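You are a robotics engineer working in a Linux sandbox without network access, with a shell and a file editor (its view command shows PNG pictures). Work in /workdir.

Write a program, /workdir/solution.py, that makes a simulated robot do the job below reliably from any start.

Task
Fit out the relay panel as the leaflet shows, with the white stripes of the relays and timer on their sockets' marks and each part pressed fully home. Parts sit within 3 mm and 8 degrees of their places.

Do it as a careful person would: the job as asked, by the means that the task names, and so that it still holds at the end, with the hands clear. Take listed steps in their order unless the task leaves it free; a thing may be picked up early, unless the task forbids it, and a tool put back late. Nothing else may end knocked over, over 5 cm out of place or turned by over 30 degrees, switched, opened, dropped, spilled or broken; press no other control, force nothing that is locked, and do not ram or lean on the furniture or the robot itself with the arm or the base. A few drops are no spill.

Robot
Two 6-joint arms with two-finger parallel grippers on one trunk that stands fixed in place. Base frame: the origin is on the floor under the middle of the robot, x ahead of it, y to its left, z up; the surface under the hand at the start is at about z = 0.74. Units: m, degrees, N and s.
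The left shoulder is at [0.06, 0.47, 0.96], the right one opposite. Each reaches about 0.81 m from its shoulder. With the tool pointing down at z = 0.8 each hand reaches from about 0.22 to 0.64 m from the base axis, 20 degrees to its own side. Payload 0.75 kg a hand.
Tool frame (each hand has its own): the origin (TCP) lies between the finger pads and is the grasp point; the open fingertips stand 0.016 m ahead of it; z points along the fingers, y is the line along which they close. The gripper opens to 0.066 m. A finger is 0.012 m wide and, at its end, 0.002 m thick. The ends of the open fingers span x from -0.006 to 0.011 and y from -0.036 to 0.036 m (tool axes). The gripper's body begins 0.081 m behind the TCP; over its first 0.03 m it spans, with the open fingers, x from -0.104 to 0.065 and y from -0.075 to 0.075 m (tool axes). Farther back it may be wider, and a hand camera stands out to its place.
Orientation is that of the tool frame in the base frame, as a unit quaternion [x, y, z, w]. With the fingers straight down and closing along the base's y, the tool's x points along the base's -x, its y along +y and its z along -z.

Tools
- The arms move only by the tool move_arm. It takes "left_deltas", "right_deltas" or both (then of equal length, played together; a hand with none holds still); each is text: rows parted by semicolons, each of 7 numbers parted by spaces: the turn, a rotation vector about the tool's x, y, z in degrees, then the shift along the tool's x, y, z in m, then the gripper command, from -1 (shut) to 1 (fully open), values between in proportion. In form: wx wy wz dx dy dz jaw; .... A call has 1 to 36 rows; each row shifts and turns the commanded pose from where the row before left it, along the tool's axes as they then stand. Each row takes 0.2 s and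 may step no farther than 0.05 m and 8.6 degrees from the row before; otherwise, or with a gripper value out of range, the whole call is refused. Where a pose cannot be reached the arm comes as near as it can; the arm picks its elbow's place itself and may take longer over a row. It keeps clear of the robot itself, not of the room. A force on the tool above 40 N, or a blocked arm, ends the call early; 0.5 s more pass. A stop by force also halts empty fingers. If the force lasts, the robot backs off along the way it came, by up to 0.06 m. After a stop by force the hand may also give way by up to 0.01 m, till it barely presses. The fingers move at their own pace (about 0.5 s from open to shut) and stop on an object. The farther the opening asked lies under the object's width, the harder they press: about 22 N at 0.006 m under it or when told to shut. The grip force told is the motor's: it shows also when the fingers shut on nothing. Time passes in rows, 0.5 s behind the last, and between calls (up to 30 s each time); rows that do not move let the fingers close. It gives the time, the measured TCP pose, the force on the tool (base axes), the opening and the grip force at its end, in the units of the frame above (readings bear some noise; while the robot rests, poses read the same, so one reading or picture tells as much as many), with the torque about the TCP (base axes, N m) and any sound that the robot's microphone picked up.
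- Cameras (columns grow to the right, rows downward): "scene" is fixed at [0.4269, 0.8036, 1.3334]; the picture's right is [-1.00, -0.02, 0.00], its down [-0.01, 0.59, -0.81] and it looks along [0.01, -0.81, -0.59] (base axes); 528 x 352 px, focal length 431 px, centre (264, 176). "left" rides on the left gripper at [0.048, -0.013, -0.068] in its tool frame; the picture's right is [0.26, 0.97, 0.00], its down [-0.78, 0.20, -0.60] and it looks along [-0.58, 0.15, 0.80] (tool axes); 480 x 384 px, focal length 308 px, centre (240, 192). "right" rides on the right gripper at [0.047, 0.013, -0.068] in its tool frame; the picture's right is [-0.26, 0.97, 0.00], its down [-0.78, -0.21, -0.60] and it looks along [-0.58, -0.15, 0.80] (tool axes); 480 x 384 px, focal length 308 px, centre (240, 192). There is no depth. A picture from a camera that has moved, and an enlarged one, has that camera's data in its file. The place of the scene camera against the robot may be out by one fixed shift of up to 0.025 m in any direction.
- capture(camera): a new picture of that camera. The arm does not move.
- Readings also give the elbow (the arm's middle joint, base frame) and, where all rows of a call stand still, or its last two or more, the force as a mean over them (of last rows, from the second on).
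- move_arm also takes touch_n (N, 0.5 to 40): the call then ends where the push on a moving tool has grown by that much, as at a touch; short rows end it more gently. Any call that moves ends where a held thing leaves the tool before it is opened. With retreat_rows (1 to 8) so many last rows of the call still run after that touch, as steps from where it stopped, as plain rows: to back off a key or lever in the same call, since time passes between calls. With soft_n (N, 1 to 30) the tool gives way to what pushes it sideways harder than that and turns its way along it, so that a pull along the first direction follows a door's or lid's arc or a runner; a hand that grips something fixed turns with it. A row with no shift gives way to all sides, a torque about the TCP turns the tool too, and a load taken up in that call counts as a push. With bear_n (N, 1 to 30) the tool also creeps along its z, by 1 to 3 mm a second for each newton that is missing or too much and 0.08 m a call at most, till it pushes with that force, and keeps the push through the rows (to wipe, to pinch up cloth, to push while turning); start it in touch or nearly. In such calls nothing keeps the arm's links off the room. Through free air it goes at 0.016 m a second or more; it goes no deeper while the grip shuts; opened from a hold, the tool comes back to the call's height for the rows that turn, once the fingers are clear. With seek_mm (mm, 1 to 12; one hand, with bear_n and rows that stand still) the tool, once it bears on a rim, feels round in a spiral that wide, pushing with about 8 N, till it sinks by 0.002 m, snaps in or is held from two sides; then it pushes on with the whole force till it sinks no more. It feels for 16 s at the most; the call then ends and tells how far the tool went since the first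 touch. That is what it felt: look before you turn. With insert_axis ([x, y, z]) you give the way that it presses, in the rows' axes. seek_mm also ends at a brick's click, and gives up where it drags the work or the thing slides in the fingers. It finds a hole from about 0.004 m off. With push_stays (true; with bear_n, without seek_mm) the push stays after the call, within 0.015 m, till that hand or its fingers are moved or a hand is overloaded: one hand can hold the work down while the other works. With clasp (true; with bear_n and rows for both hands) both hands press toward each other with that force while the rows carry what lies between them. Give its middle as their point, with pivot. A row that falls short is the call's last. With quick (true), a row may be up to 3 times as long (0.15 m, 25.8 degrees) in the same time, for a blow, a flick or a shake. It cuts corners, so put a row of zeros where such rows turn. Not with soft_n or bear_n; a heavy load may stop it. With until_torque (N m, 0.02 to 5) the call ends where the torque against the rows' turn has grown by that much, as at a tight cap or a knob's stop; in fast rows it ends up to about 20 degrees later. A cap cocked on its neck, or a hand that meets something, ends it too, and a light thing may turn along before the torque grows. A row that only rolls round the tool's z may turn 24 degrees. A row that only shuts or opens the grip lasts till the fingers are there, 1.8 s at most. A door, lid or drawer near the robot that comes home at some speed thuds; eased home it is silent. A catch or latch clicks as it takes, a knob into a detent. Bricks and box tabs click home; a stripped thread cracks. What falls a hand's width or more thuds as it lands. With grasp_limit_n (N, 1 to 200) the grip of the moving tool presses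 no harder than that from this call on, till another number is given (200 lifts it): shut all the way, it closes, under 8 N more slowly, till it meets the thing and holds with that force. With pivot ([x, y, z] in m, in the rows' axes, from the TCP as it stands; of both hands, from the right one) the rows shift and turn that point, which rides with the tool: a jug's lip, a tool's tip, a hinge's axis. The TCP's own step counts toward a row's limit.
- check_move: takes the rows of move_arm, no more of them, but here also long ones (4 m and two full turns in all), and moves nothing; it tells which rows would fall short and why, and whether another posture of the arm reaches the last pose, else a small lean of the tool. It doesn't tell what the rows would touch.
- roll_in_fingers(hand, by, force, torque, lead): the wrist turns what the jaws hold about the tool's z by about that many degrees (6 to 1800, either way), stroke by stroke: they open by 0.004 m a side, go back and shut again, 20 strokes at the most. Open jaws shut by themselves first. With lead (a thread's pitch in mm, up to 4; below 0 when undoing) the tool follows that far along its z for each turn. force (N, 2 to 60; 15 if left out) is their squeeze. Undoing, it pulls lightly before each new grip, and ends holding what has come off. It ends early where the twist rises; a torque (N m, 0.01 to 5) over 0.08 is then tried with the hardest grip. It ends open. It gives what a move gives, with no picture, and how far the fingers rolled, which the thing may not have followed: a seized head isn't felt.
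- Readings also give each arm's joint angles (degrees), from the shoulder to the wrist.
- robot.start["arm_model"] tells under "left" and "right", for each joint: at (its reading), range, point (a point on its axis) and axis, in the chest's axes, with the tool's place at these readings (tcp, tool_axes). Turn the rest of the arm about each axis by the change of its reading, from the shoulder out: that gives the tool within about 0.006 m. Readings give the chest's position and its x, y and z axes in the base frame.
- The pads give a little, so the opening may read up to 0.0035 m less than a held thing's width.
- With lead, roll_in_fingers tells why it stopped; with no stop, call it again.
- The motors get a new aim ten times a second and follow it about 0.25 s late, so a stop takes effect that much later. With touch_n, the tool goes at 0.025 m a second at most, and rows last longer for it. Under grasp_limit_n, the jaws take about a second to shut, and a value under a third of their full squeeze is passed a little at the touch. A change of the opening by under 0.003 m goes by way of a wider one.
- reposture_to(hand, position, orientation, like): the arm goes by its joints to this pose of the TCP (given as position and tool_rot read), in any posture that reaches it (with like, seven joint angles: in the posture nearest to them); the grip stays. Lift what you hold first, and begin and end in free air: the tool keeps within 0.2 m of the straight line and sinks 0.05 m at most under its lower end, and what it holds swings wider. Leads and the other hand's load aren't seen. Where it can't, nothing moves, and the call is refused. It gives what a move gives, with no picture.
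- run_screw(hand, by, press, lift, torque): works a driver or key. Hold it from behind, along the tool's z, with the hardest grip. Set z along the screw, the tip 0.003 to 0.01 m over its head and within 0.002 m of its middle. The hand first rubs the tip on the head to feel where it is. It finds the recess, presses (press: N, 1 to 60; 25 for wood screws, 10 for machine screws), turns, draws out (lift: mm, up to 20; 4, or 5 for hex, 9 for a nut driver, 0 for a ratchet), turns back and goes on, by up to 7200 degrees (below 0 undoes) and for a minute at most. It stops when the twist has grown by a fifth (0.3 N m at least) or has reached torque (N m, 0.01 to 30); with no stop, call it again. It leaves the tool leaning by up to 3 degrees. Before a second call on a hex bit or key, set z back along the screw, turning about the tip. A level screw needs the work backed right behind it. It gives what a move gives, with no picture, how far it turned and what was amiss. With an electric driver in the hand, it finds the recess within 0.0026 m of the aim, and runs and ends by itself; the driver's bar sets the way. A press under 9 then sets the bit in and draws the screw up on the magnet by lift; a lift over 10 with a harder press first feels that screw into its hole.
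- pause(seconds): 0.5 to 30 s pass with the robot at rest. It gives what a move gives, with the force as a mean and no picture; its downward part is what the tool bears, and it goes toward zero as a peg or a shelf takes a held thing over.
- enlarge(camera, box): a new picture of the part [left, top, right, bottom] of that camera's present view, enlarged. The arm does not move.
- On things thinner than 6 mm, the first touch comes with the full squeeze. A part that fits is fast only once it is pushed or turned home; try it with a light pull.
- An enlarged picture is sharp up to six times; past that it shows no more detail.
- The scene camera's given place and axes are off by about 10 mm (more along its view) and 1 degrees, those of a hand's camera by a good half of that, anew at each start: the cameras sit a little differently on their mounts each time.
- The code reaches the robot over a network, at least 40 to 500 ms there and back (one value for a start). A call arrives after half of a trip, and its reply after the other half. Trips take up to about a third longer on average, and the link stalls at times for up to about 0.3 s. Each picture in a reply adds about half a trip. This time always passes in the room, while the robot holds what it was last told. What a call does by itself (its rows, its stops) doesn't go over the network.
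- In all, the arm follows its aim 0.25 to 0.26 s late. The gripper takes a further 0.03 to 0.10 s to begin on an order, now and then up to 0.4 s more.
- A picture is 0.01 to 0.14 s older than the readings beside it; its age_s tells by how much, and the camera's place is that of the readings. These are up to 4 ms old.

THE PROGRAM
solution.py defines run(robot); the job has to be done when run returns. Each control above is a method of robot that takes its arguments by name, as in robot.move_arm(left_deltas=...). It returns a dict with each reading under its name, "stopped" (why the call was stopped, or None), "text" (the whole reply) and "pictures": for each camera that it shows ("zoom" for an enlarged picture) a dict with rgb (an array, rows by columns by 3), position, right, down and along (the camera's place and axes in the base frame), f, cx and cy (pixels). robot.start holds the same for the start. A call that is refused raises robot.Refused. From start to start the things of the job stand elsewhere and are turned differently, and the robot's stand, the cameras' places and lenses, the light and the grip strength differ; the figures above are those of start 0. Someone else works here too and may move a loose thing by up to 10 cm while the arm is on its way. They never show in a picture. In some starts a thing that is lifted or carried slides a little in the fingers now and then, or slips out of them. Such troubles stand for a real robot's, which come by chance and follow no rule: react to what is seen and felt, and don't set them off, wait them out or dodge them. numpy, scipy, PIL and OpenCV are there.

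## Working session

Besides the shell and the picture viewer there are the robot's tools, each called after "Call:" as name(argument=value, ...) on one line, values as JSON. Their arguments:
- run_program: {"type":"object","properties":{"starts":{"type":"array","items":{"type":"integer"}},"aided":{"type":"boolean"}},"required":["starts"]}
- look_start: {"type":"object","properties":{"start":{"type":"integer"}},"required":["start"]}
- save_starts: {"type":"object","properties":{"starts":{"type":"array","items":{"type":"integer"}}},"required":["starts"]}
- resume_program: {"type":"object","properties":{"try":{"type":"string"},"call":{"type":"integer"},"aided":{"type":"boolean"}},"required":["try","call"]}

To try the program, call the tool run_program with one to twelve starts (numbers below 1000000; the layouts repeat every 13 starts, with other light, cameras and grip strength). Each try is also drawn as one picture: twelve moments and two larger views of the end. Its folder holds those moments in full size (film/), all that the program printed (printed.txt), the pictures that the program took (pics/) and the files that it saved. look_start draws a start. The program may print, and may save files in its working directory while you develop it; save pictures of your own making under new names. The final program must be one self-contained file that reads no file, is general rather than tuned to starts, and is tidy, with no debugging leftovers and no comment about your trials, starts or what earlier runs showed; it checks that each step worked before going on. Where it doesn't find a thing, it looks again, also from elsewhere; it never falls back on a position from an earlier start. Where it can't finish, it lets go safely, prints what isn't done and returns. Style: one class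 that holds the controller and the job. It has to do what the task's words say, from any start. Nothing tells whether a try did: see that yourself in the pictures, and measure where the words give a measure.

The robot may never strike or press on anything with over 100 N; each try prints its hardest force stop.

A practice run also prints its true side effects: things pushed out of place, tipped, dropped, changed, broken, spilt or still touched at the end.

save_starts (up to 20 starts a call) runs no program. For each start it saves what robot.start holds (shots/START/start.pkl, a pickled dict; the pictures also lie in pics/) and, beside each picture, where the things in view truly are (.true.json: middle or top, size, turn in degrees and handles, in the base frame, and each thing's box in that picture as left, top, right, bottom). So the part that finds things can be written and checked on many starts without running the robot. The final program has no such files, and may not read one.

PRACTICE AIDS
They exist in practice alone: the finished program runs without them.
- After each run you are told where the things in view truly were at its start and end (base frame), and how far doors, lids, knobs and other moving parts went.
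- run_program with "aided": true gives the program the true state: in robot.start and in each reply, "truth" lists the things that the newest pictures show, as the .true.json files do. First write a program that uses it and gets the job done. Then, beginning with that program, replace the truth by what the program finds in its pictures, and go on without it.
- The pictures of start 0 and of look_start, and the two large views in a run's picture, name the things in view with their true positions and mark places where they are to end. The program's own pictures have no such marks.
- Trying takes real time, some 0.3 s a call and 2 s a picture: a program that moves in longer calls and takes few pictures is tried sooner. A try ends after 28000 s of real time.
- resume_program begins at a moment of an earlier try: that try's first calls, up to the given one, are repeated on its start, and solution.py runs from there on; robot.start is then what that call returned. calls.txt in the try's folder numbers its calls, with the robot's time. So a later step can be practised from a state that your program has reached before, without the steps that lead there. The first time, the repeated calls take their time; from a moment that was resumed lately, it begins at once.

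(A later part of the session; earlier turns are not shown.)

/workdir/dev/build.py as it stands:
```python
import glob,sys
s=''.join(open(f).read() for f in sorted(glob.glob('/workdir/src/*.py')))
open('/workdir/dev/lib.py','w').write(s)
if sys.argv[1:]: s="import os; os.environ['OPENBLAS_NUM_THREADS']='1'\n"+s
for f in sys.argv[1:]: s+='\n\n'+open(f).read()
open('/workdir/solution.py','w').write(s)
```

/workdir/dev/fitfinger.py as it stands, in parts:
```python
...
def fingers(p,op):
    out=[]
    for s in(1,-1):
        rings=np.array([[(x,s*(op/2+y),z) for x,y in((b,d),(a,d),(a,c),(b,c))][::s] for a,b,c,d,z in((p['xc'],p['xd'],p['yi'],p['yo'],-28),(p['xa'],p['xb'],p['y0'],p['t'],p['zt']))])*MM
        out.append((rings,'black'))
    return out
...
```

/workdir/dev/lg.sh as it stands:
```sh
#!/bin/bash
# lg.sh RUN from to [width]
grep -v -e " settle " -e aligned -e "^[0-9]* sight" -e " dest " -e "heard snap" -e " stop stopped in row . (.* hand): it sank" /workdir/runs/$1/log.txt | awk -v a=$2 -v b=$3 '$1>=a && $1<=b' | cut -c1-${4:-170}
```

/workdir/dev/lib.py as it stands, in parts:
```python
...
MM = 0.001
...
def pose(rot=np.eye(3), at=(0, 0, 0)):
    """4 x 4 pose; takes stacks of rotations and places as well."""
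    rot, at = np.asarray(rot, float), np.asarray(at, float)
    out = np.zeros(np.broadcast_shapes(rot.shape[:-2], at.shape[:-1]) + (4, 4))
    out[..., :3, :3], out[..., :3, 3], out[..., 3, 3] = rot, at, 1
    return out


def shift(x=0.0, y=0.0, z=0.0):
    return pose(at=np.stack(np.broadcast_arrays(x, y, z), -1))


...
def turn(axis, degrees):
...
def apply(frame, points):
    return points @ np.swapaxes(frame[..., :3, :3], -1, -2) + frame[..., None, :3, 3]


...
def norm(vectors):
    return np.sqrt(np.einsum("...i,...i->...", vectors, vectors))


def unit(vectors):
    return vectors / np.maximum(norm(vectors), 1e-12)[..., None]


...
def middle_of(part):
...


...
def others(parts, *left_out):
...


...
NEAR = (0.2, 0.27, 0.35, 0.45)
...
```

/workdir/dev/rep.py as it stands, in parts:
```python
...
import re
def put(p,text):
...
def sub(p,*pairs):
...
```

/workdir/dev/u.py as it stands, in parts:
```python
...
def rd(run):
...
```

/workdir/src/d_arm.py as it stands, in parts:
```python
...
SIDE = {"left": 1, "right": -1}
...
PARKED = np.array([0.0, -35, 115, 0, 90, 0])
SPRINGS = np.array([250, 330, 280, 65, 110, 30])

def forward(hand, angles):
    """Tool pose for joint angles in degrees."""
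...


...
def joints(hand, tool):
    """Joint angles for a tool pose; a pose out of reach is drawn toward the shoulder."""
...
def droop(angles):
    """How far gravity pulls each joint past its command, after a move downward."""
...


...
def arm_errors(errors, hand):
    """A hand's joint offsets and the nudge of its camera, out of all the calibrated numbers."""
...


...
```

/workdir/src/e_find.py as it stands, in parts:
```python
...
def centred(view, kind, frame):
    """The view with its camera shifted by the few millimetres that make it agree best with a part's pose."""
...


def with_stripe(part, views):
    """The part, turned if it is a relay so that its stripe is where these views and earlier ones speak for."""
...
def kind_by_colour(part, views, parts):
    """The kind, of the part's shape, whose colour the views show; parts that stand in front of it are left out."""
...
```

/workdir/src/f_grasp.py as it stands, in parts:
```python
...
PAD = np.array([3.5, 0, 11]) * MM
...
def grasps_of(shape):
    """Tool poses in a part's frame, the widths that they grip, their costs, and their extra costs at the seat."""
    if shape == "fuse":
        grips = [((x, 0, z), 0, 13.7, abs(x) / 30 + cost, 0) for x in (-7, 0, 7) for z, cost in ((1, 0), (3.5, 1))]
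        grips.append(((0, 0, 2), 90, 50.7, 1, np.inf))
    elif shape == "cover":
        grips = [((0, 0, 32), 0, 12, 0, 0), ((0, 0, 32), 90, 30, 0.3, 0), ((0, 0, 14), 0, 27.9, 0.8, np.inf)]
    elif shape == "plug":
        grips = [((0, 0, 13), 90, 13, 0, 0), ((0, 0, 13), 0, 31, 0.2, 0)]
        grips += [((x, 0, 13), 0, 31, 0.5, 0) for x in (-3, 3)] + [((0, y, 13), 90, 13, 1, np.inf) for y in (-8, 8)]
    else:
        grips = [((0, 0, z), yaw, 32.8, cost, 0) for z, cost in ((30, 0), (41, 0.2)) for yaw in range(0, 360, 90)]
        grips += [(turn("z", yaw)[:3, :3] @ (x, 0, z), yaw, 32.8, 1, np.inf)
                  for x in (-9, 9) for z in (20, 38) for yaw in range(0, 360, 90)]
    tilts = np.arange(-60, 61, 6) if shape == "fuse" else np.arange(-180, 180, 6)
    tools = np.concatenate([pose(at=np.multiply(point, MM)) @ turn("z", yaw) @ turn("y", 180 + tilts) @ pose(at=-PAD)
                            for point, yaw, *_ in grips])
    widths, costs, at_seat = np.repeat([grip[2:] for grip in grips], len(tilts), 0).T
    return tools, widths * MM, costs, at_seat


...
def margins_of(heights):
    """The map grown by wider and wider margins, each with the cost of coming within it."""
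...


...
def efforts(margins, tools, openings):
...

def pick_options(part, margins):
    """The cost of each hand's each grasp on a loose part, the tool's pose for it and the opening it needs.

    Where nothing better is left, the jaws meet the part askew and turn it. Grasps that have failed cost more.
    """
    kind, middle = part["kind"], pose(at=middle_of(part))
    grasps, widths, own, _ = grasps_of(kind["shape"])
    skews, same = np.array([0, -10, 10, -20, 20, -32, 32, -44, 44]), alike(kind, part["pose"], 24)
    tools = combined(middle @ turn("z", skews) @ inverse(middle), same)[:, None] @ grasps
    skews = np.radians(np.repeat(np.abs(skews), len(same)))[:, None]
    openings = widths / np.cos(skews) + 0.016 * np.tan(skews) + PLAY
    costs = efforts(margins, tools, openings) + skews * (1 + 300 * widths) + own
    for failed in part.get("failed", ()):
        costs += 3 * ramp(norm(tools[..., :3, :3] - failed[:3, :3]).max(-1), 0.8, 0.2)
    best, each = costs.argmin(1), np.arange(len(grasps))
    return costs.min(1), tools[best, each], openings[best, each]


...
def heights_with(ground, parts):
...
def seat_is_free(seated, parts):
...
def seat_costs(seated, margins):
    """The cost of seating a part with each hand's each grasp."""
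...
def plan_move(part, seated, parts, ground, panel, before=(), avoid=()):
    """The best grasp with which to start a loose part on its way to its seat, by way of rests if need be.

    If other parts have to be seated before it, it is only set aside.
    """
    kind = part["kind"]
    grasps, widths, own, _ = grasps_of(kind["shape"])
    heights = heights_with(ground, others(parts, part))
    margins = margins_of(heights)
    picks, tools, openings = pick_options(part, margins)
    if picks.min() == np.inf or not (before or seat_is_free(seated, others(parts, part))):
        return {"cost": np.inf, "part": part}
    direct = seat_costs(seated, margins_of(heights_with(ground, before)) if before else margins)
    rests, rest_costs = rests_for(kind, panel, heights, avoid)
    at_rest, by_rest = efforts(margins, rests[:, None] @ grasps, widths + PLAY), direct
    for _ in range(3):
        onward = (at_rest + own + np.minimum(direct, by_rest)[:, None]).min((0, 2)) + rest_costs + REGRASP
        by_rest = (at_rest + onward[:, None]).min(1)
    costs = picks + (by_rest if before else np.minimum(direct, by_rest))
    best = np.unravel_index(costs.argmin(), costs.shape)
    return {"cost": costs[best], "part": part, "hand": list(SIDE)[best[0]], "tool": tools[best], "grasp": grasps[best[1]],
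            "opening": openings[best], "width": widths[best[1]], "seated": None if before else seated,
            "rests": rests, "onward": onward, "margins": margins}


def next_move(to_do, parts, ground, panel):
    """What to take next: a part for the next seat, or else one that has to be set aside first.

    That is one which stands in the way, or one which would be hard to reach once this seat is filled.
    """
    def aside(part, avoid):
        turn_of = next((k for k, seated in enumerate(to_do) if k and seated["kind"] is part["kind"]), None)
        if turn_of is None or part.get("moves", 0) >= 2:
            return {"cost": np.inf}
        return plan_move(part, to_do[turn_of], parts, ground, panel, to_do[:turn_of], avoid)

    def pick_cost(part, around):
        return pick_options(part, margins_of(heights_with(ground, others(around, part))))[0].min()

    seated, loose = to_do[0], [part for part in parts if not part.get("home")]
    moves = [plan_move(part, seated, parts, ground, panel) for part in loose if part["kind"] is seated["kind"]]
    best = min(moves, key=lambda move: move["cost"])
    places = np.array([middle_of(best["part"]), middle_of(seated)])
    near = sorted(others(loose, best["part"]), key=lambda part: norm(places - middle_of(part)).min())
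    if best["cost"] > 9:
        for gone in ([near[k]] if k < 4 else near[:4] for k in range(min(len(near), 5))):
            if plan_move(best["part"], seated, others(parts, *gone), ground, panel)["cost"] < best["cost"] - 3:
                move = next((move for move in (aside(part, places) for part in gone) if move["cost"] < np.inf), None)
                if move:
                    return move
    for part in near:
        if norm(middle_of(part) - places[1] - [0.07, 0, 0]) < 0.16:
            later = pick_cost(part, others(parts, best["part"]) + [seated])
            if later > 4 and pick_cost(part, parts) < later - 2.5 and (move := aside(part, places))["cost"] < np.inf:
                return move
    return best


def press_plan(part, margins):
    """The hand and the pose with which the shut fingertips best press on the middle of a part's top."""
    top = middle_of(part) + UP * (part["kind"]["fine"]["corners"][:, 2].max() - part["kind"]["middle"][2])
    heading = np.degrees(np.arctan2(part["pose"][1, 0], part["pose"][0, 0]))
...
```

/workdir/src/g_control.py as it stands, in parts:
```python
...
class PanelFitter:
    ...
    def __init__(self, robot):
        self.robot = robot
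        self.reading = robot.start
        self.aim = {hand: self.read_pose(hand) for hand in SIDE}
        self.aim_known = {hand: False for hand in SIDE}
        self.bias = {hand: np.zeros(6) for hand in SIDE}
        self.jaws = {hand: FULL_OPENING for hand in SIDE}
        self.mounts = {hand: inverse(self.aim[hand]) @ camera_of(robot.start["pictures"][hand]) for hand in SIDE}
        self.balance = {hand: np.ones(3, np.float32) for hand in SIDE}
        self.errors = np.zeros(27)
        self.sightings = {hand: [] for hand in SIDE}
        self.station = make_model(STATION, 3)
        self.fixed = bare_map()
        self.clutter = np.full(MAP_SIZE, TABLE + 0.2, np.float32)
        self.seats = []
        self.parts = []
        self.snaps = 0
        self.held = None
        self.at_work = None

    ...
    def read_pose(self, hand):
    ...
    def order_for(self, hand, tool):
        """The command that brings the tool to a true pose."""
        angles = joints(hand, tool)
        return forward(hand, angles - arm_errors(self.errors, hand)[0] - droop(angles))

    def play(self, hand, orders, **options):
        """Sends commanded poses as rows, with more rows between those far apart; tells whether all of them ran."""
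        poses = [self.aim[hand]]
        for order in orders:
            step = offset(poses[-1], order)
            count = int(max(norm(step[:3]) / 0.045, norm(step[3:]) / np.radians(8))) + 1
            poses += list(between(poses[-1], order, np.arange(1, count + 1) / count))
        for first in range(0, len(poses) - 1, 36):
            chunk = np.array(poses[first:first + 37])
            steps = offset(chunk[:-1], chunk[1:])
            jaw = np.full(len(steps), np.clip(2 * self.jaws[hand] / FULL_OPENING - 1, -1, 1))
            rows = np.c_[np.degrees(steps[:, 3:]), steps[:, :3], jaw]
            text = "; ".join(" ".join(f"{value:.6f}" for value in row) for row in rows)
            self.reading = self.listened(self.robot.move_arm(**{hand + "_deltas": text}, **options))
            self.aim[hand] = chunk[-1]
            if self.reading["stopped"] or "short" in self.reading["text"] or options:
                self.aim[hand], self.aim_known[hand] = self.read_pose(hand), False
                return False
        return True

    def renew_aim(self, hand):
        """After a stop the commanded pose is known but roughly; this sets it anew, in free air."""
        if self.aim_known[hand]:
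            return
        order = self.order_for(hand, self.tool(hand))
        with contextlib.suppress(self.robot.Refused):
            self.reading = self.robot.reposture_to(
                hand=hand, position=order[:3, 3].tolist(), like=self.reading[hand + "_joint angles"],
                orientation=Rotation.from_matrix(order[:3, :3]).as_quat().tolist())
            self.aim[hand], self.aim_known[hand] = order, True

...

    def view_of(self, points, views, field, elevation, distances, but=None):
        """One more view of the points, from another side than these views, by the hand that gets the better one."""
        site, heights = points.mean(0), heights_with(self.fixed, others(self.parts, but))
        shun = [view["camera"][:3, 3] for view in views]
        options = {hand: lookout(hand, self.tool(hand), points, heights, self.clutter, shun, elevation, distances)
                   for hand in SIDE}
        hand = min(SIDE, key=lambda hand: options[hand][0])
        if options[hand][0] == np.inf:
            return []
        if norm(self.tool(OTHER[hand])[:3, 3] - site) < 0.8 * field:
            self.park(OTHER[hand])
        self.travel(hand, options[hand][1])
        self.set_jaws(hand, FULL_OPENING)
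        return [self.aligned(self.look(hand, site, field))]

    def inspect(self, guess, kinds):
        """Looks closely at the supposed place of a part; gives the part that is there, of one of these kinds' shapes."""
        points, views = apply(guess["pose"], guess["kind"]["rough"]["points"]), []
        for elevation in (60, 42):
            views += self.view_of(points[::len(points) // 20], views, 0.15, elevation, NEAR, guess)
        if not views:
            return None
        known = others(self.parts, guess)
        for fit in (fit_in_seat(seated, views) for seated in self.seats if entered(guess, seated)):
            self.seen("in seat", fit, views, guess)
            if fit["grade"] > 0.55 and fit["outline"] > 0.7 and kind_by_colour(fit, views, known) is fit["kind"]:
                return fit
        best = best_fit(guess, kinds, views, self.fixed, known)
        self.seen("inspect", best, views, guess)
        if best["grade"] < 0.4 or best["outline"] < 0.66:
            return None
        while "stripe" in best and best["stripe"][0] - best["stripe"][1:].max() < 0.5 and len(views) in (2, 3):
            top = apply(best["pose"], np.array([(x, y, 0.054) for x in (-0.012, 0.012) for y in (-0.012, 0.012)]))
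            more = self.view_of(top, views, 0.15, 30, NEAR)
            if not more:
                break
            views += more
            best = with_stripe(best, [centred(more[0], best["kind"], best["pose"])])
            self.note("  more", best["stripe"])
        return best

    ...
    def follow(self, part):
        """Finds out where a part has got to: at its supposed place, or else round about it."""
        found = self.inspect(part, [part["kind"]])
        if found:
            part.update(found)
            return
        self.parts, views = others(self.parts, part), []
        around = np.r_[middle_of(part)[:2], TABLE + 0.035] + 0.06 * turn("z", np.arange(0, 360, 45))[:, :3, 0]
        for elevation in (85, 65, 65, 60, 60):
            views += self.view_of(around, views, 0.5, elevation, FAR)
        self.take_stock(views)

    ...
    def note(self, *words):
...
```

```bash
cd /workdir/dev && cat > t_tmp.py <<'EOF'
from u import *
D=rd('028_start74')
for h,O,R,T,F,t,op in D['move']:
    if 2022<t<2031: print(h,t);print(np.c_[joints(h,O),O[:,:3,3]][::2].round(2));print('read',joints(h,R))
EOF
python3 t_tmp.py
```

```text
right 2024.1
[[-16.34  15.82 109.01 -20.99  46.77   0.41   0.45  -0.64   0.87]
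 [-16.18  11.29 105.02 -18.77  56.01  -3.23   0.45  -0.64   0.92]
 [-24.65  18.76  92.09  -9.52  69.7  -16.52   0.44  -0.68   0.92]
 [-32.88  26.29  79.8    0.42  82.2  -29.82   0.44  -0.71   0.92]
 [-40.15  32.9   68.81   9.85  93.17 -41.75   0.43  -0.74   0.93]
 [-46.63  38.82  58.83  18.73 102.91 -52.35   0.42  -0.76   0.94]
 [-52.13  44.06  50.76  26.52 110.48 -61.58   0.41  -0.79   0.95]
 [-52.13  46.03  55.67  25.57 104.4  -64.93   0.41  -0.79   0.9 ]
 [-52.13  46.57  56.39  25.43 103.28 -65.52   0.41  -0.79   0.89]]
read [-52.01  46.73  56.63  24.98 103.31 -65.08]
right 2028.3
[[-52.13  46.57  56.39  25.43 103.28 -65.52   0.41  -0.79   0.89]
 [-52.01  43.57  50.32  26.16 111.12 -60.89   0.41  -0.79   0.95]
 [-52.01  44.96  33.33  30.15 124.65 -52.17   0.41  -0.79   1.03]
 [-44.78  47.28  25.17  25.22 125.47 -52.88   0.45  -0.76   1.04]
 [-35.1   46.12  28.03  16.09 117.96 -59.33   0.5   -0.72   1.02]
 [-25.9   45.2   30.37   8.64 110.43 -64.62   0.54  -0.67   1.01]
 [-17.09  44.42  32.4    2.4  102.95 -69.17   0.58  -0.62   1.  ]
 [ -8.6   43.76  34.18  -2.92  95.54 -73.28   0.62  -0.56   1.  ]
 [ -0.37  43.15  35.83  -7.47  88.19 -77.12   0.65  -0.5    1.  ]
 [  7.6   42.61  37.32 -11.35  80.98 -80.83   0.67  -0.43   1.01]
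 [ 15.06  42.13  38.68 -14.49  74.15 -84.37   0.68  -0.35   1.02]
 [ 22.03  41.73  39.86 -16.97  67.75 -87.86   0.67  -0.28   1.02]
 [ 26.74  40.88  45.85 -19.12  59.   -88.82   0.67  -0.23   1.01]
 [ 26.74  42.53  57.25 -22.45  46.65 -83.44   0.67  -0.22   0.93]
 [ 26.74  45.42  61.08 -25.18  40.41 -79.72   0.67  -0.22   0.89]
 [ 26.74  46.13  61.61 -25.8   39.27 -78.93   0.67  -0.22   0.88]]
read [-51.76  45.57  32.5   29.82 125.36 -51.49]
right 2030.3
[[-51.76  44.9   32.44  29.82 125.4  -51.49   0.41  -0.78   1.03]
 [-51.23  43.92  24.13  33.39 132.87 -44.85   0.4   -0.77   1.08]
 [-42.21  45.89  24.13  25.63 124.9  -49.09   0.46  -0.74   1.05]
 [-32.88  47.92  24.13  17.8  116.67 -53.61   0.52  -0.7    1.02]
 [-23.36  48.14  27.63  10.03 106.6  -58.73   0.57  -0.66   0.99]
 [-14.43  46.32  34.71   3.27  95.2  -63.49   0.61  -0.6    0.97]
 [ -6.15  45.2   40.12  -2.53  85.07 -67.49   0.64  -0.54   0.96]
 [  1.64  44.41  44.68  -7.72  75.72 -71.11   0.67  -0.48   0.95]
 [  9.05  43.81  48.7  -12.44  66.92 -74.53   0.68  -0.41   0.94]
 [ 16.16  43.3   52.42 -16.75  58.51 -77.87   0.68  -0.34   0.93]
 [ 23.04  42.9   55.86 -20.67  50.44 -81.24   0.68  -0.27   0.93]
 [ 26.74  44.11  59.78 -24.01  42.82 -81.27   0.67  -0.22   0.91]
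 [ 26.74  46.13  61.61 -25.8   39.27 -78.93   0.67  -0.22   0.88]]
read [-51.75  45.63  32.4   29.81 126.   -50.6 ]
```

```bash
cd /workdir/dev && cat > t_tmp.py <<'EOF'
from rep import *
sub('d_arm.py','''SPRINGS = np.array''','''JOINT_ENDS = np.array([170, 69.8, 170, 170, 122, 173])
SPRINGS = np.array''')
sub('f_grasp.py','''                  for x in (-9, 9) for z in (20, 38) for yaw in range(0, 360, 90)]
''','''                  for x in (-9, 9) for z in (20, 38) for yaw in range(0, 360, 90)]
        grips += [((0, 0, 36), yaw, 45.5, 4, 0) for yaw in range(45, 360, 90)]
''','''    tools = np.concatenate([pose(at=np.multiply(point, MM)) @ turn("z", yaw) @ turn("y", 180 + tilts) @ pose(at=-PAD)
                            for point, yaw, *_ in grips])
''','''    tools = np.concatenate([pose(at=np.multiply(point, MM)) @ turn("z", yaw) @ turn("y", 180 + tilts)
                            @ pose(at=-PAD) @ shift(z=0.004 if yaw % 90 else 0) for point, yaw, *_ in grips])
''','''    costs = efforts(margins, tools, openings) + skews * (1 + 300 * widths) + own
''','''    openings[(skews > 0) & (widths > 0.04)] = np.inf
    costs = efforts(margins, tools, openings) + skews * (1 + 300 * widths) + own
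''','''    """Tool poses in a part's frame, the widths that they grip, their costs, and their extra costs at the seat."""
''','''    """Tool poses in a part's frame, the widths that they grip, their costs, and their extra costs at the seat.

    Where no hand reaches a relay's faces, it is taken by two opposite edges, a little deeper in the fingers.
    """
''','''    if picks.min() == np.inf or not (before or seat_is_free(seated, others(parts, part))):
        return {"cost": np.inf, "part": part}
    direct = seat_costs(seated, margins_of(heights_with(ground, before)) if before else margins)
''','''    direct = seat_costs(seated, margins_of(heights_with(ground, before)) if before else margins)
    barred = direct.min() == np.inf or not (before or seat_is_free(seated, others(parts, part)))
    if barred or picks.min() == np.inf:
        return {"cost": np.inf, "part": part, "barred": barred}
''')
put('f_grasp.py','''
def next_move(to_do, parts, ground, panel):
    """What to take next: a part for the next seat, or else one that has to be set aside first.

    That is one which stands in the way, or one which would be hard to reach once this seat is filled.
    An infinite cost means that the part has to be dragged.
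    """
    def aside(part, most_moves):
        turn_of = next((k for k, later in enumerate(to_do) if k and later["kind"] is part["kind"]), None)
        if turn_of is None or part.get("moves", 0) >= most_moves:
            return {"cost": np.inf, "part": part, "barred": True}
        return plan_move(part, to_do[turn_of], parts, ground, panel, to_do[:turn_of], places)

    def pick_cost(part, around):
        return pick_options(part, margins_of(heights_with(ground, others(around, part))))[0].min()

    seated, loose = to_do[0], [part for part in parts if not part.get("home")]
    moves = [plan_move(part, seated, parts, ground, panel) for part in loose if part["kind"] is seated["kind"]]
    best = min(moves, key=lambda move: (move["cost"], move.get("barred", False)))
    places = np.array([middle_of(best["part"]), middle_of(seated)])
    near = sorted(others(loose, best["part"]), key=lambda part: norm(places - middle_of(part)).min())
    for gone in ([[part] for part in near[:4]] + [near[:4]] if best["cost"] > 9 and near else ()):
        freed = plan_move(best["part"], seated, others(parts, *gone), ground, panel)
        if freed["cost"] < best["cost"] - 3 or (best.get("barred") and not freed.get("barred")):
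            for move in (aside(part, 2 if best["cost"] < np.inf else 6) for part in gone):
                if move["cost"] < np.inf or (best.get("barred") and not move.get("barred")):
                    return move
    if best.get("barred"):
        raise RuntimeError("no hand reaches the seat")
    for part in near:
        if norm(middle_of(part) - places[1] - [0.07, 0, 0]) < 0.16:
            later = pick_cost(part, others(parts, best["part"]) + [seated])
            if later > 4 and pick_cost(part, parts) < later - 2.5 and (move := aside(part, 2))["cost"] < np.inf:
                return move
    return best
''')
put('e_find.py','''
def in_doubt(part, views):
    """Whether the part is a relay of which the views show neither the top nor the stripe's side well enough."""
    if "stripe" not in part:
        return False
    facing = max(unit(view["camera"][:3, 3] - middle_of(part)) @ part["pose"][:3, 2] for view in views)
    return facing < 0.5 or part["stripe"][0] - part["stripe"][1:].max() < 0.5
''')
sub('e_find.py','show neither the top nor the stripe\'s side well enough','leave the top\'s colour or the stripe\'s side in doubt')
sub('g_control.py','''        self.aim_known = {hand: False for hand in SIDE}
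''','''        self.rows_since_aim = {hand: np.inf for hand in SIDE}
''','''        return forward(hand, angles - arm_errors(self.errors, hand)[0] - droop(angles))
''','''        angles = angles - arm_errors(self.errors, hand)[0] - droop(angles)
        return forward(hand, angles.clip(-JOINT_ENDS, JOINT_ENDS))
''','''            self.aim[hand] = chunk[-1]
''','''            self.aim[hand] = chunk[-1]
            self.rows_since_aim[hand] += len(rows)
''','''self.aim[hand], self.aim_known[hand] = self.read_pose(hand), False''','''self.aim[hand], self.rows_since_aim[hand] = self.read_pose(hand), np.inf''',
'''        """After a stop the commanded pose is known but roughly; this sets it anew, in free air."""
        if self.aim_known[hand]:
''','''        """After a stop or after many rows the commanded pose is known but roughly; this sets it anew, in free air."""
        if self.rows_since_aim[hand] < 150:
''','''self.aim[hand], self.aim_known[hand] = order, True''','''self.aim[hand], self.rows_since_aim[hand] = order, 0''',
'''        if best["grade"] < 0.4 or best["outline"] < 0.66:
''','''        if best["grade"] < 0.4 or best["outline"] < max(0.66, 0.85 - best["grade"] / 4):
''','''        while "stripe" in best and best["stripe"][0] - best["stripe"][1:].max() < 0.5 and len(views) in (2, 3):
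''','''        while in_doubt(best, views) and len(views) < 4:
''','''            self.note("  more", best["stripe"])
''','''            best["kind"] = kind_by_colour(best, views, known)
            self.note("  more", best["stripe"], best["kind"]["colour"])
''','''            views += more
            best = with_stripe(best, [centred(more[0], best["kind"], best["pose"])])
''','''            views.append(centred(more[0], best["kind"], best["pose"]))
            best = with_stripe(best, views[-1:])
''')
EOF
python3 t_tmp.py && python3 mkresume.py 028_start76 1820
```

```text
state at 1819.6
875 1819.6 s move_arm

876 1819.8 s enlarge
```

```bash
cd /workdir/dev && cat > t_tmp.py <<'EOF'
from rep import *
sub('g_control.py','''    def view_of(self, points, views, field, elevation, distances, but=None):
        """One more view of the points, from another side than these views, by the hand that gets the better one."""
        site, heights = points.mean(0), heights_with(self.fixed, others(self.parts, but))
''','''    def view_of(self, points, parts, views, field, elevation, distances):
        """One more view of the points, past these parts and from another side than these views; as a list."""
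        site, heights = points.mean(0), heights_with(self.fixed, parts)
''','''        points, views = apply(guess["pose"], guess["kind"]["rough"]["points"]), []
''','''        points, known, views = apply(guess["pose"], guess["kind"]["rough"]["points"]), others(self.parts, guess), []
''','''points[::len(points) // 20], views, 0.15, elevation, NEAR, guess)''','''points[::len(points) // 20], known, views, 0.15, elevation, NEAR)''',
'''            return None
        known = others(self.parts, guess)
''','''            return None
''','''self.view_of(top, views, 0.15, 30, NEAR)''','''self.view_of(top, known + [best], views, 0.15, 30, NEAR)''',
'''self.view_of(around, views, 0.5''','''self.view_of(around, self.parts, views, 0.5''',
'''[(x, y, 0.054) for x in (-0.012, 0.012) for y in (-0.012, 0.012)]''','''[(x, y, 0.054) for x in (-0.013, 0.013) for y in (-0.013, 0.013)]''')
EOF
python3 t_tmp.py && python3 mkresume.py 028_start76 1820
```

```text
state at 1819.6
875 1819.6 s move_arm

876 1819.8 s enlarge
```

Call:
resume_program(try="028_start76", call=876, aided=true)

```text
start 76: the program ran to its end; ended at 2171 s after 177 calls; force stops 0; side effects: none; picture: runs/029_start76/film.png
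truly, at the start (base frame, m): blue topped relay middle [0.476, 0.066, 0.772], turned 147.0 degrees; orange relay middle [0.544, 0.375, 0.756], turned 64.0 degrees; blue topped relay middle [0.35, 0.154, 0.772], turned -117.0 degrees; grey timer middle [0.652, 0.376, 0.756], turned -16.0 degrees; green fuse middle [0.539, -0.128, 0.747], turned 89.0 degrees; green fuse middle [0.407, -0.166, 0.747], turned 35.0 degrees; red fuse middle [0.587, -0.295, 0.747], turned 16.0 degrees; clear fuse cover middle [0.446, -0.26, 0.758], turned 11.0 degrees; clear fuse cover middle [0.637, -0.187, 0.758], turned -86.0 degrees; clear fuse cover middle [0.454, -0.384, 0.758], turned -91.0 degrees; red link plug middle [0.436, 0.3, 0.759], turned 126.0 degrees; yellow link plug middle [0.654, -0.14, 0.759], turned 74.0 degrees; blue link plug middle [0.722, 0.298, 0.759], turned -64.0 degrees; black link plug middle [0.481, -0.007, 0.759], turned -111.0 degrees; new blue coil middle [0.535, -0.41, 0.753], turned -82.0 degrees
truly, at the end (base frame, m): blue topped relay middle [0.629, 0.103, 0.785], turned -90.0 degrees; orange relay middle [0.63, 0.041, 0.784], turned -90.0 degrees; blue topped relay middle [0.63, -0.021, 0.784], turned -90.0 degrees; grey timer middle [0.629, -0.083, 0.787], turned -90.0 degrees; green fuse middle [0.539, 0.072, 0.77], turned -90.0 degrees; green fuse middle [0.539, 0.112, 0.77], turned -90.0 degrees; red fuse middle [0.539, 0.032, 0.77], turned 90.0 degrees; clear fuse cover middle [0.538, 0.112, 0.776], turned 90.0 degrees; clear fuse cover middle [0.538, 0.032, 0.776], turned -90.0 degrees; clear fuse cover middle [0.538, 0.072, 0.776], turned 90.0 degrees; red link plug middle [0.562, -0.026, 0.771], turned -90.0 degrees; yellow link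 plug middle [0.562, -0.086, 0.771], turned 90.0 degrees; blue link plug middle [0.518, -0.026, 0.77], turned -90.0 degrees; black link plug middle [0.518, -0.086, 0.771], turned -90.0 degrees; new blue coil middle [0.535, -0.41, 0.753], turned -82.0 degrees; leaflet middle [0.892, 0.065, 0.873], turned -94.0 degrees
```

```bash
cd /workdir; dev/lg.sh 029_start76 1820 2000 170 | cut -c1-150
```

```text
1821 ==== MOVE blue relay 12.04 left [348. 156.2 772.1] call 0 cpu 10 real 9
1836 hover [0] bluR g 1.08 o 0.86 moved [-0.6 0. -0. ] 0 err [-0.7 -0.7 0. ] tilt 0 0 yaw -117.00 -116 [ 3. -1.5 -1.5 -1.1]
1843 shut 32.00 32.80 [ 0.3 -0.5 0.2] 32.90
1864 measure [1, 2] bluR g 1.08 o 0.70 moved [0.5 0. 0.2] 0 err [ 0.5 -1.1 -0.1] tilt 1 0 yaw -30.00 -29 [ 3. -1.5 -1.5 -1.1]
1872 set down 0.56
1894 inspect [3, 4] bluR g 1.01 o 0.85 moved [-0. -1.9 -1.7] 0 err [ 0. -2.2 -1.2] tilt 0 0 yaw -30.00 -30 [ 3.6 -1.3 -1.4 -1.1]
1894 ==== MOVE blue relay 6.46 right [383. -3.2 770.8] call 33 cpu 14 real 48
1900 hover [5] bluR g 1.01 o 0.77 moved [0.6 0.1 0.3] 0 err [ 0.6 -2.1 -0.9] tilt 0 0 yaw -30.00 -30 [ 3.6 -1.3 -1.4 -1.1]
1908 shut 45.60 45.50 [1.3 0. 0.3] 33.00
1918 measure [6, 7] bluR g 1.01 o 0.75 moved [ 0.3 0.1 -0.8] 0 err [ 0.5 -0.5 -0.2] tilt 1 0 yaw -90.00 -90 [ 3.6 -1.3 -1.4 -1.1]
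1922 measure [8, 9] bluR g 1.01 o 0.75 moved [-0.3 0. -0.1] 0 err [ 0.8 -1.4 -1.5] tilt 0 0 yaw -90.00 -89 [ 1.9 -1.3 -1.1 -1.2]
1924 pre [ 0.3 -0.5 19.8 -0. -0. -0.1]
1941 seek True [ 2.1 0.2 -0.6 0.7 -1.8 0.8]
1942 push 4.00 [0. 0.] 0.00 [6.5, 3.1, -1.3] False
1944 push 9.00 [-0. 0.] 0.16 [-0.2, 0.3, -0.1] False
1944 push 14.00 [-0. -0.1] 0.16 [0.6, 0.8, 0.3] False
1946 push 19.00 [-0.2 -0. ] 0.18 [6.5, 4.5, 2.1] False
1946 push 24.00 [-0.2 -0.2] 0.12 [3.5, 2.6, 4.0] False
1948 push 29.00 [-0.2 -0.2] 0.08 [6.6, 4.2, 5.2] False
1949 push 34.00 [-0.2 -0.2] -0.03 [3.2, 2.4, 6.3] False
1950 push 39.00 [-0.5 -0.7] -0.16 [-0.1, 1.1, 8.5] False
1951 push 44.00 [-0.4 -0.9] -0.29 [-1.9, -2.0, 10.6] False
1952 push 49.00 [-0.3 -0.9] -0.38 [-1.5, -0.6, 12.3] False
1953 push 54.00 [-0.2 -1.1] -0.80 [0.2, -0.2, 15.7] False
1954 push 59.00 [ 0. -1.] -1.08 [-4.3, -2.3, 17.1] False
1955 push 64.00 [ 0.1 -1. ] -1.24 [1.7, 0.0, 20.1] False
1974 in seat [10, 11] bluR g 1.02 o 0.84 moved [0.4 0.7 0.4] 0 err [-0.4 0.3 -0.2] tilt 0 0 yaw -90.00 -89 [ 2.3 -0.9 -0.5 -0.6]
1974 off seat 0.31 -0.60 0.27 True
1974 ==== MOVE grey relay 14.29 left [648.2 378.9 756.2] call 74 cpu 18 real 98
1983 hover [12] greR g 1.28 o 0.81 moved [ 0.7 0.4 -0.3] 0 err [-1.1 0.4 -0.1] tilt 90 89 yaw -16.00 114 [-0.1 -0.4 -0.5 -1.3]
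1992 shut 32.00 32.80 [ 0.9 -1.4 4.3] 33.00
```

```bash
cd /workdir && grep -h "heard" runs/0[12]*/log.txt | cut -d' ' -f2- | sort | uniq -c; grep -B3 -A3 "heard pop" runs/028_start74/log.txt runs/027_start68/log.txt | cut -c1-170; grep -B4 -A1 MISHAP runs/028_start73/log.txt runs/028_start80/log.txt runs/028_start76/log.txt | grep -v aligned | cut -c6-190;  grep -B1 -A3 "MISHAP the part isn" runs/028_start83/log.txt | grep -v aligned | cut -c1-170
```

```text
      1   z -1.5 [-0.41  0.66  0.91  0.34 -0.05 -0.13] [-4.4  1.1  5.2] ['heard: snap']
      1   z -1.5 [-2.14  0.33  0.96 -0.27  0.37 -0.25] [ 0.8 -0.2  2.6] ['heard: snap']
      1   z -4.0 [-0.7  -1.85  0.16 -0.11  0.42 -0.  ] [-4.  -4.5  6.9] ['heard: snap']
      1   z -5.4 [ 0.78  0.25 -0.17  0.44 -0.23 -0.12] [-11.8 -11.8  12.8] ['heard: snap']
      1   z -7.9 [-0.96  0.36  0.32  0.51  0.22 -0.03] [-5.5  2.3 13.2] ['heard: snap']
      1   z -7.9 [-3.68 -1.02  4.25 -0.64  0.72 -0.69] [-1.8 -6.5 11.6] ['heard: snap']
      1 SEEK ["left joints allow a turn about the tool's z of: [100.0, -240.0]", 'the left tool went since the first touch: [-0.0006, 0.0002, -0.0135]', 'heard: snap', 'stopped in row 3 (left hand): it sank and bears again, or is held from two sides; the commanded pose is now the measured one'] [ 0.05  0.93  0.93  2.64 -0.16  0.  ] [-3.0, 2.2, 1.6]
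      1 SEEK ["left joints allow a turn about the tool's z of: [200.0, -150.0]", 'the left tool went since the first touch: [0.0005, -0.0003, -0.007]', 'heard: snap', 'stopped in row 3 (left hand): it sank and bears again, or is held from two sides; the commanded pose is now the measured one'] [-0.29 -0.3   0.79 -0.05 -0.19 -0.28] [-0.6, 1.1, 3.4]
      1 SEEK ["left joints allow a turn about the tool's z of: [210.0, -130.0]", 'the left tool went since the first touch: [0.0002, 0.0, -0.0058]', 'heard: snap', 'stopped in row 3 (left hand): it sank and bears again, or is held from two sides; the commanded pose is now the measured one'] [ 1.19 -0.42 -0.66 -0.77 -0.87 -0.18] [-2.6, 2.2, 3.6]
      1 SEEK ["left joints allow a turn about the tool's z of: [230.0, -110.0]", 'the left tool went since the first touch: [-0.0005, 0.0001, -0.0054]', 'heard: snap', 'stopped in row 3 (left hand): it sank and bears again, or is held from two sides; the commanded pose is now the measured one'] [-0.32 -0.35 -0.58 -1.23 -1.08  0.57] [-4.0, 0.3, 7.4]
      1 SEEK ["left joints allow a turn about the tool's z of: [230.0, -120.0]", 'the left tool went since the first touch: [0.0002, 0.0, -0.0049]', 'heard: snap', 'stopped in row 3 (left hand): it sank and bears again, or is held from two sides; the commanded pose is now the measured one'] [ 1.08 -0.48  0.03  0.26 -0.23 -0.02] [-3.4, 2.1, 4.3]
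      1 SEEK ["left joints allow a turn about the tool's z of: [260.0, -80.0]", 'the left tool went since the first touch: [0.0006, -0.0001, -0.0053]', 'heard: snap', 'stopped in row 3 (left hand): it sank and bears again, or is held from two sides; the commanded pose is now the measured one'] [ 1.07  0.06 -0.31  0.57 -1.56  0.32] [-2.9, 0.5, 3.9]
      1 SEEK ["left joints allow a turn about the tool's z of: [280.0, -60.0]", 'the left tool went since the first touch: [0.0006, -0.0001, -0.0065]', 'heard: snap', 'stopped in row 3 (left hand): it sank and bears again, or is held from two sides; the commanded pose is now the measured one'] [ 0.05 -0.52  1.21 -0.56  0.93  0.04] [-2.9, 1.4, 1.3]
      1 SEEK ["left joints allow a turn about the tool's z of: [290.0, -50.0]", 'the left tool went since the first touch: [0.0002, 0.0, -0.0098]', 'heard: snap', 'stopped in row 3 (left hand): it sank and bears again, or is held from two sides; the commanded pose is now the measured one'] [ 0.35 -0.4   1.1   0.07  0.02  0.28] [-3.1, 1.2, 3.6]
      1 SEEK ["left joints allow a turn about the tool's z of: [30.0, -310.0]", 'the left tool went since the first touch: [-0.002, -0.0025, -0.0132]', 'heard: snap', 'stopped in row 3 (left hand): it sank and bears again, or is held from two sides; the commanded pose is now the measured one'] [-0.43  0.73  0.67  0.41  0.59  0.21] [-0.8, 0.0, 2.9]
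      1 SEEK ["left joints allow a turn about the tool's z of: [50.0, -290.0]", 'the left tool went since the first touch: [-0.0006, -0.0001, -0.0087]', 'heard: snap', 'stopped in row 3 (left hand): it sank and bears again, or is held from two sides; the commanded pose is now the measured one'] [ 0.04  0.48  0.11 -0.86 -0.59  0.37] [-3.8, 3.3, 3.4]
      1 SEEK ["left joints allow a turn about the tool's z of: [70.0, -270.0]", 'the left tool went since the first touch: [0.0004, -0.0004, -0.0089]', 'heard: snap', 'stopped in row 3 (left hand): it sank and bears again, or is held from two sides; the commanded pose is now the measured one'] [-0.26 -0.6   0.69 -0.54  0.45  0.45] [-4.8, 0.3, 0.5]
      1 SEEK ["right joints allow a turn about the tool's z of: [230.0, -110.0]", 'the right tool went since the first touch: [-0.0004, 0.0003, -0.0134]', 'heard: snap', 'stopped in row 3 (right hand): it sank and bears again, or is held from two sides; the commanded pose is now the measured one'] [ 0.36  0.43  1.32 -0.18  0.37 -0.47] [2.5, 1.7, 5.1]
      1 SEEK ["right joints allow a turn about the tool's z of: [240.0, -110.0]", 'the right tool went since the first touch: [0.0003, 0.0001, -0.0095]', 'heard: snap', 'stopped in row 3 (right hand): it sank and bears again, or is held from two sides; the commanded pose is now the measured one'] [-0.11  0.3   1.56  0.07  0.13  0.16] [3.5, 2.0, 6.3]
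      1 SEEK ["right joints allow a turn about the tool's z of: [270.0, -70.0]", 'the right tool went since the first touch: [-0.0011, 0.0003, -0.0145]', 'heard: snap', 'stopped in row 3 (right hand): it sank and bears again, or is held from two sides; the commanded pose is now the measured one'] [ 0.45  0.87  1.23  2.84 -1.05 -0.49] [-5.8, -3.3, 1.0]
      1 SEEK ["right joints allow a turn about the tool's z of: [320.0, -20.0]", 'the right tool went since the first touch: [0.0003, 0.0001, -0.006]', 'heard: snap', 'stopped in row 3 (right hand): it sank and bears again, or is held from two sides; the commanded pose is now the measured one'] [-1.28 -0.26 -0.97 -1.37  0.56  0.03] [-4.0, -3.5, 3.8]
      2 heard pop
    227 heard snap
runs/028_start74/log.txt-1260 settle [-1.6 -0.6 -0.1] 2.54 [-0.2 0.3 -0.2]
runs/028_start74/log.txt-1261 settle [-1.2 0.1 -0.1] -1.48 [-0.2 0.3 -0.2]
runs/028_start74/log.txt-1262 shut 30.10 31.00 [ 1.7 -3.5 1.2] 28.50
runs/028_start74/log.txt:1262 heard pop
runs/028_start74/log.txt-1264 dest 1.61 True
runs/028_start74/log.txt-1277 aligned 149 0.67 [ 0.1 0.8 0.1 0.3 -0.2 0. ]
runs/028_start74/log.txt-1277 aligned 150 0.77 [-0.1 -0.2 -0.5 -0.3 0.2 0.1]
--
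runs/027_start68/log.txt-837 heard snap
runs/027_start68/log.txt-841 stop stopped in row 3 (left hand): it sank and bears again, or is held from two sides; the commanded pose is now th []
runs/027_start68/log.txt-841 seek True [ 0.2 -0.2 0.6 0.2 0.1 -0.2]
runs/027_start68/log.txt:842 heard pop
runs/027_start68/log.txt-852 aligned 113 0.66 [-0.2 -0.9 0.6 -0.4 0.2 0. ]
runs/027_start68/log.txt-858 aligned 114 0.73 [-1.2 -1.5 -1. -0.3 0.6 -0.1]
runs/027_start68/log.txt-858 in seat [113, 114] greC g 1.11 o 0.75 moved [-0.1 -0.1 0.3] 0 err [-0.3 -0.3 -1. ] tilt 0 0 yaw -90.00 -89 
028_start73/log.txt-339 pass False 16 []
028_start73/log.txt-339 pass True 6 []
028_start73/log.txt-339 ==== MOVE green fuse 0.02 left [368.7 212.8 747. ] call 133 cpu 47 real 314
028_start73/log.txt-346 hover [57] greF g 1.00 o 0.27 moved [-0.8 2.8 -0.6] 0 err [ 60.2 -12.3 -0.6] tilt 5 10 yaw -116.00 -71 
028_start73/log.txt:346 MISHAP the part isn't where it was

028_start80/log.txt-608 set down -1.16
028_start80/log.txt-624 inspect [84, 85] redF g 0.99 o 0.83 moved [-0.6 0.1 0.1] 1 err [-1.5 0.9 -0.9] tilt 2 0 yaw -150.00 -150 
028_start80/log.txt-624 ==== MOVE red fuse 0.06 left [357.8 -13.2 746.1] call 277 cpu 53 real 580
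028_start80/log.txt-636 hover [86] redF g 0.99 o 0.22 moved [-0.1 -0.3 0.2] 0 err [80.4 -1.4 -0.8] tilt 9 0 yaw 105.00 -150 
028_start80/log.txt:636 MISHAP the part isn't where it was
028_start80/log.txt-648 inspect [87, 88] redF g 0.02 o 0.10 moved [ 1.1 -2.3 1.1] 0 err [94.6 -3.4 0.2] tilt 37 0 yaw 105.00 -151 

028_start76/log.txt-472 settle [-1.9 3. -0. ] -1.98 [-0.5 -0.4 0.1]
028_start76/log.txt-473 settle [-0.3 0.1 -0. ] -1.89 [-0.4 -0.2 0.1]
028_start76/log.txt-475 settle [0.1 0.1 0. ] 0.54 [-0.4 -0.3 0.1]
028_start76/log.txt-477 shut 0.00 13.70 [ 0.9 0.1 -0.3] 25.90
028_start76/log.txt:477 MISHAP the jaws didn't shut on the part as they should
028_start76/log.txt-488 inspect [66, 67] greF g 0.01 o 0.04 moved [0.3 0.4 0.9] 1 err [87.3 -2.2 0.3] tilt 145 0 yaw 72.00 177 
929 hover [119] greC g 0.98 o 0.00 moved [0. 0. 0.] 0 err [-0.7 -0.6 -1.5] tilt 0 0 yaw 178.00 -2 
929 MISHAP the part isn't where it was
937 inspect [120, 121] greC g 1.18 o 0.79 moved [ 0.4 -0.6 0.8] 0 err [-0.3 -1.2 -0.7] tilt 0 0 yaw 178.00 -1 
937 ==== MOVE grey cover 4.90 right [634.7 -77.1 757.3] call 422 cpu 74 real 820
--
1296 hover [165] blaP g 1.14 o 0.27 moved [ 2.5 2.4 -0.3] 0 err [-27.4 -30.2 11.7] tilt 90 0 yaw 28.00 49 
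1296 MISHAP the part isn't where it was
1310 inspect [166, 167] blaP g 0.57 o 0.59 moved [-22. -20.5 -11.8] 89 err [-51.9 -53. 0.2] tilt 90 90 yaw 28.00 46 
--
1678 hover [208] bluR g 0.97 o 0.21 moved [0.7 0.4 0.1] 0 err [ -0.9 -69.8 13.6] tilt 90 0 yaw 134.00 56 [ 3.6 -1.6 -1.3 -1.6]
1678 MISHAP the part isn't where it was
1686 inspect [209, 210] greR g 0.16 o 0.39 moved [ 7.6 40.9 -13.9] 172 err [-26. 253.6 -0.4] tilt 90 89 yaw -106.00 -135 [ 0. -0.6 -0.9 0. ]
--
2813 hover [395] greR g 1.17 o 0.00 moved [0. 0. 0.] 0 err [ 0.2 0.4 -1.3] tilt 90 90 yaw -104.00 -103 [-0. -0.1 -0.9 -0.3]
2813 MISHAP the part isn't where it was
2823 inspect [396, 397] greR g 1.22 o 0.83 moved [ 0.5 -1. 1. ] 0 err [ 0.7 -0.7 -0.3] tilt 90 89 yaw -104.00 -103 [ 0.6 0.3 -1.5 -0.5]
2827 more [ 0.1 -0.1 -1.5 -0.9]
2839 more [ 0.2 -1.5 -0.8 -0.2]
```

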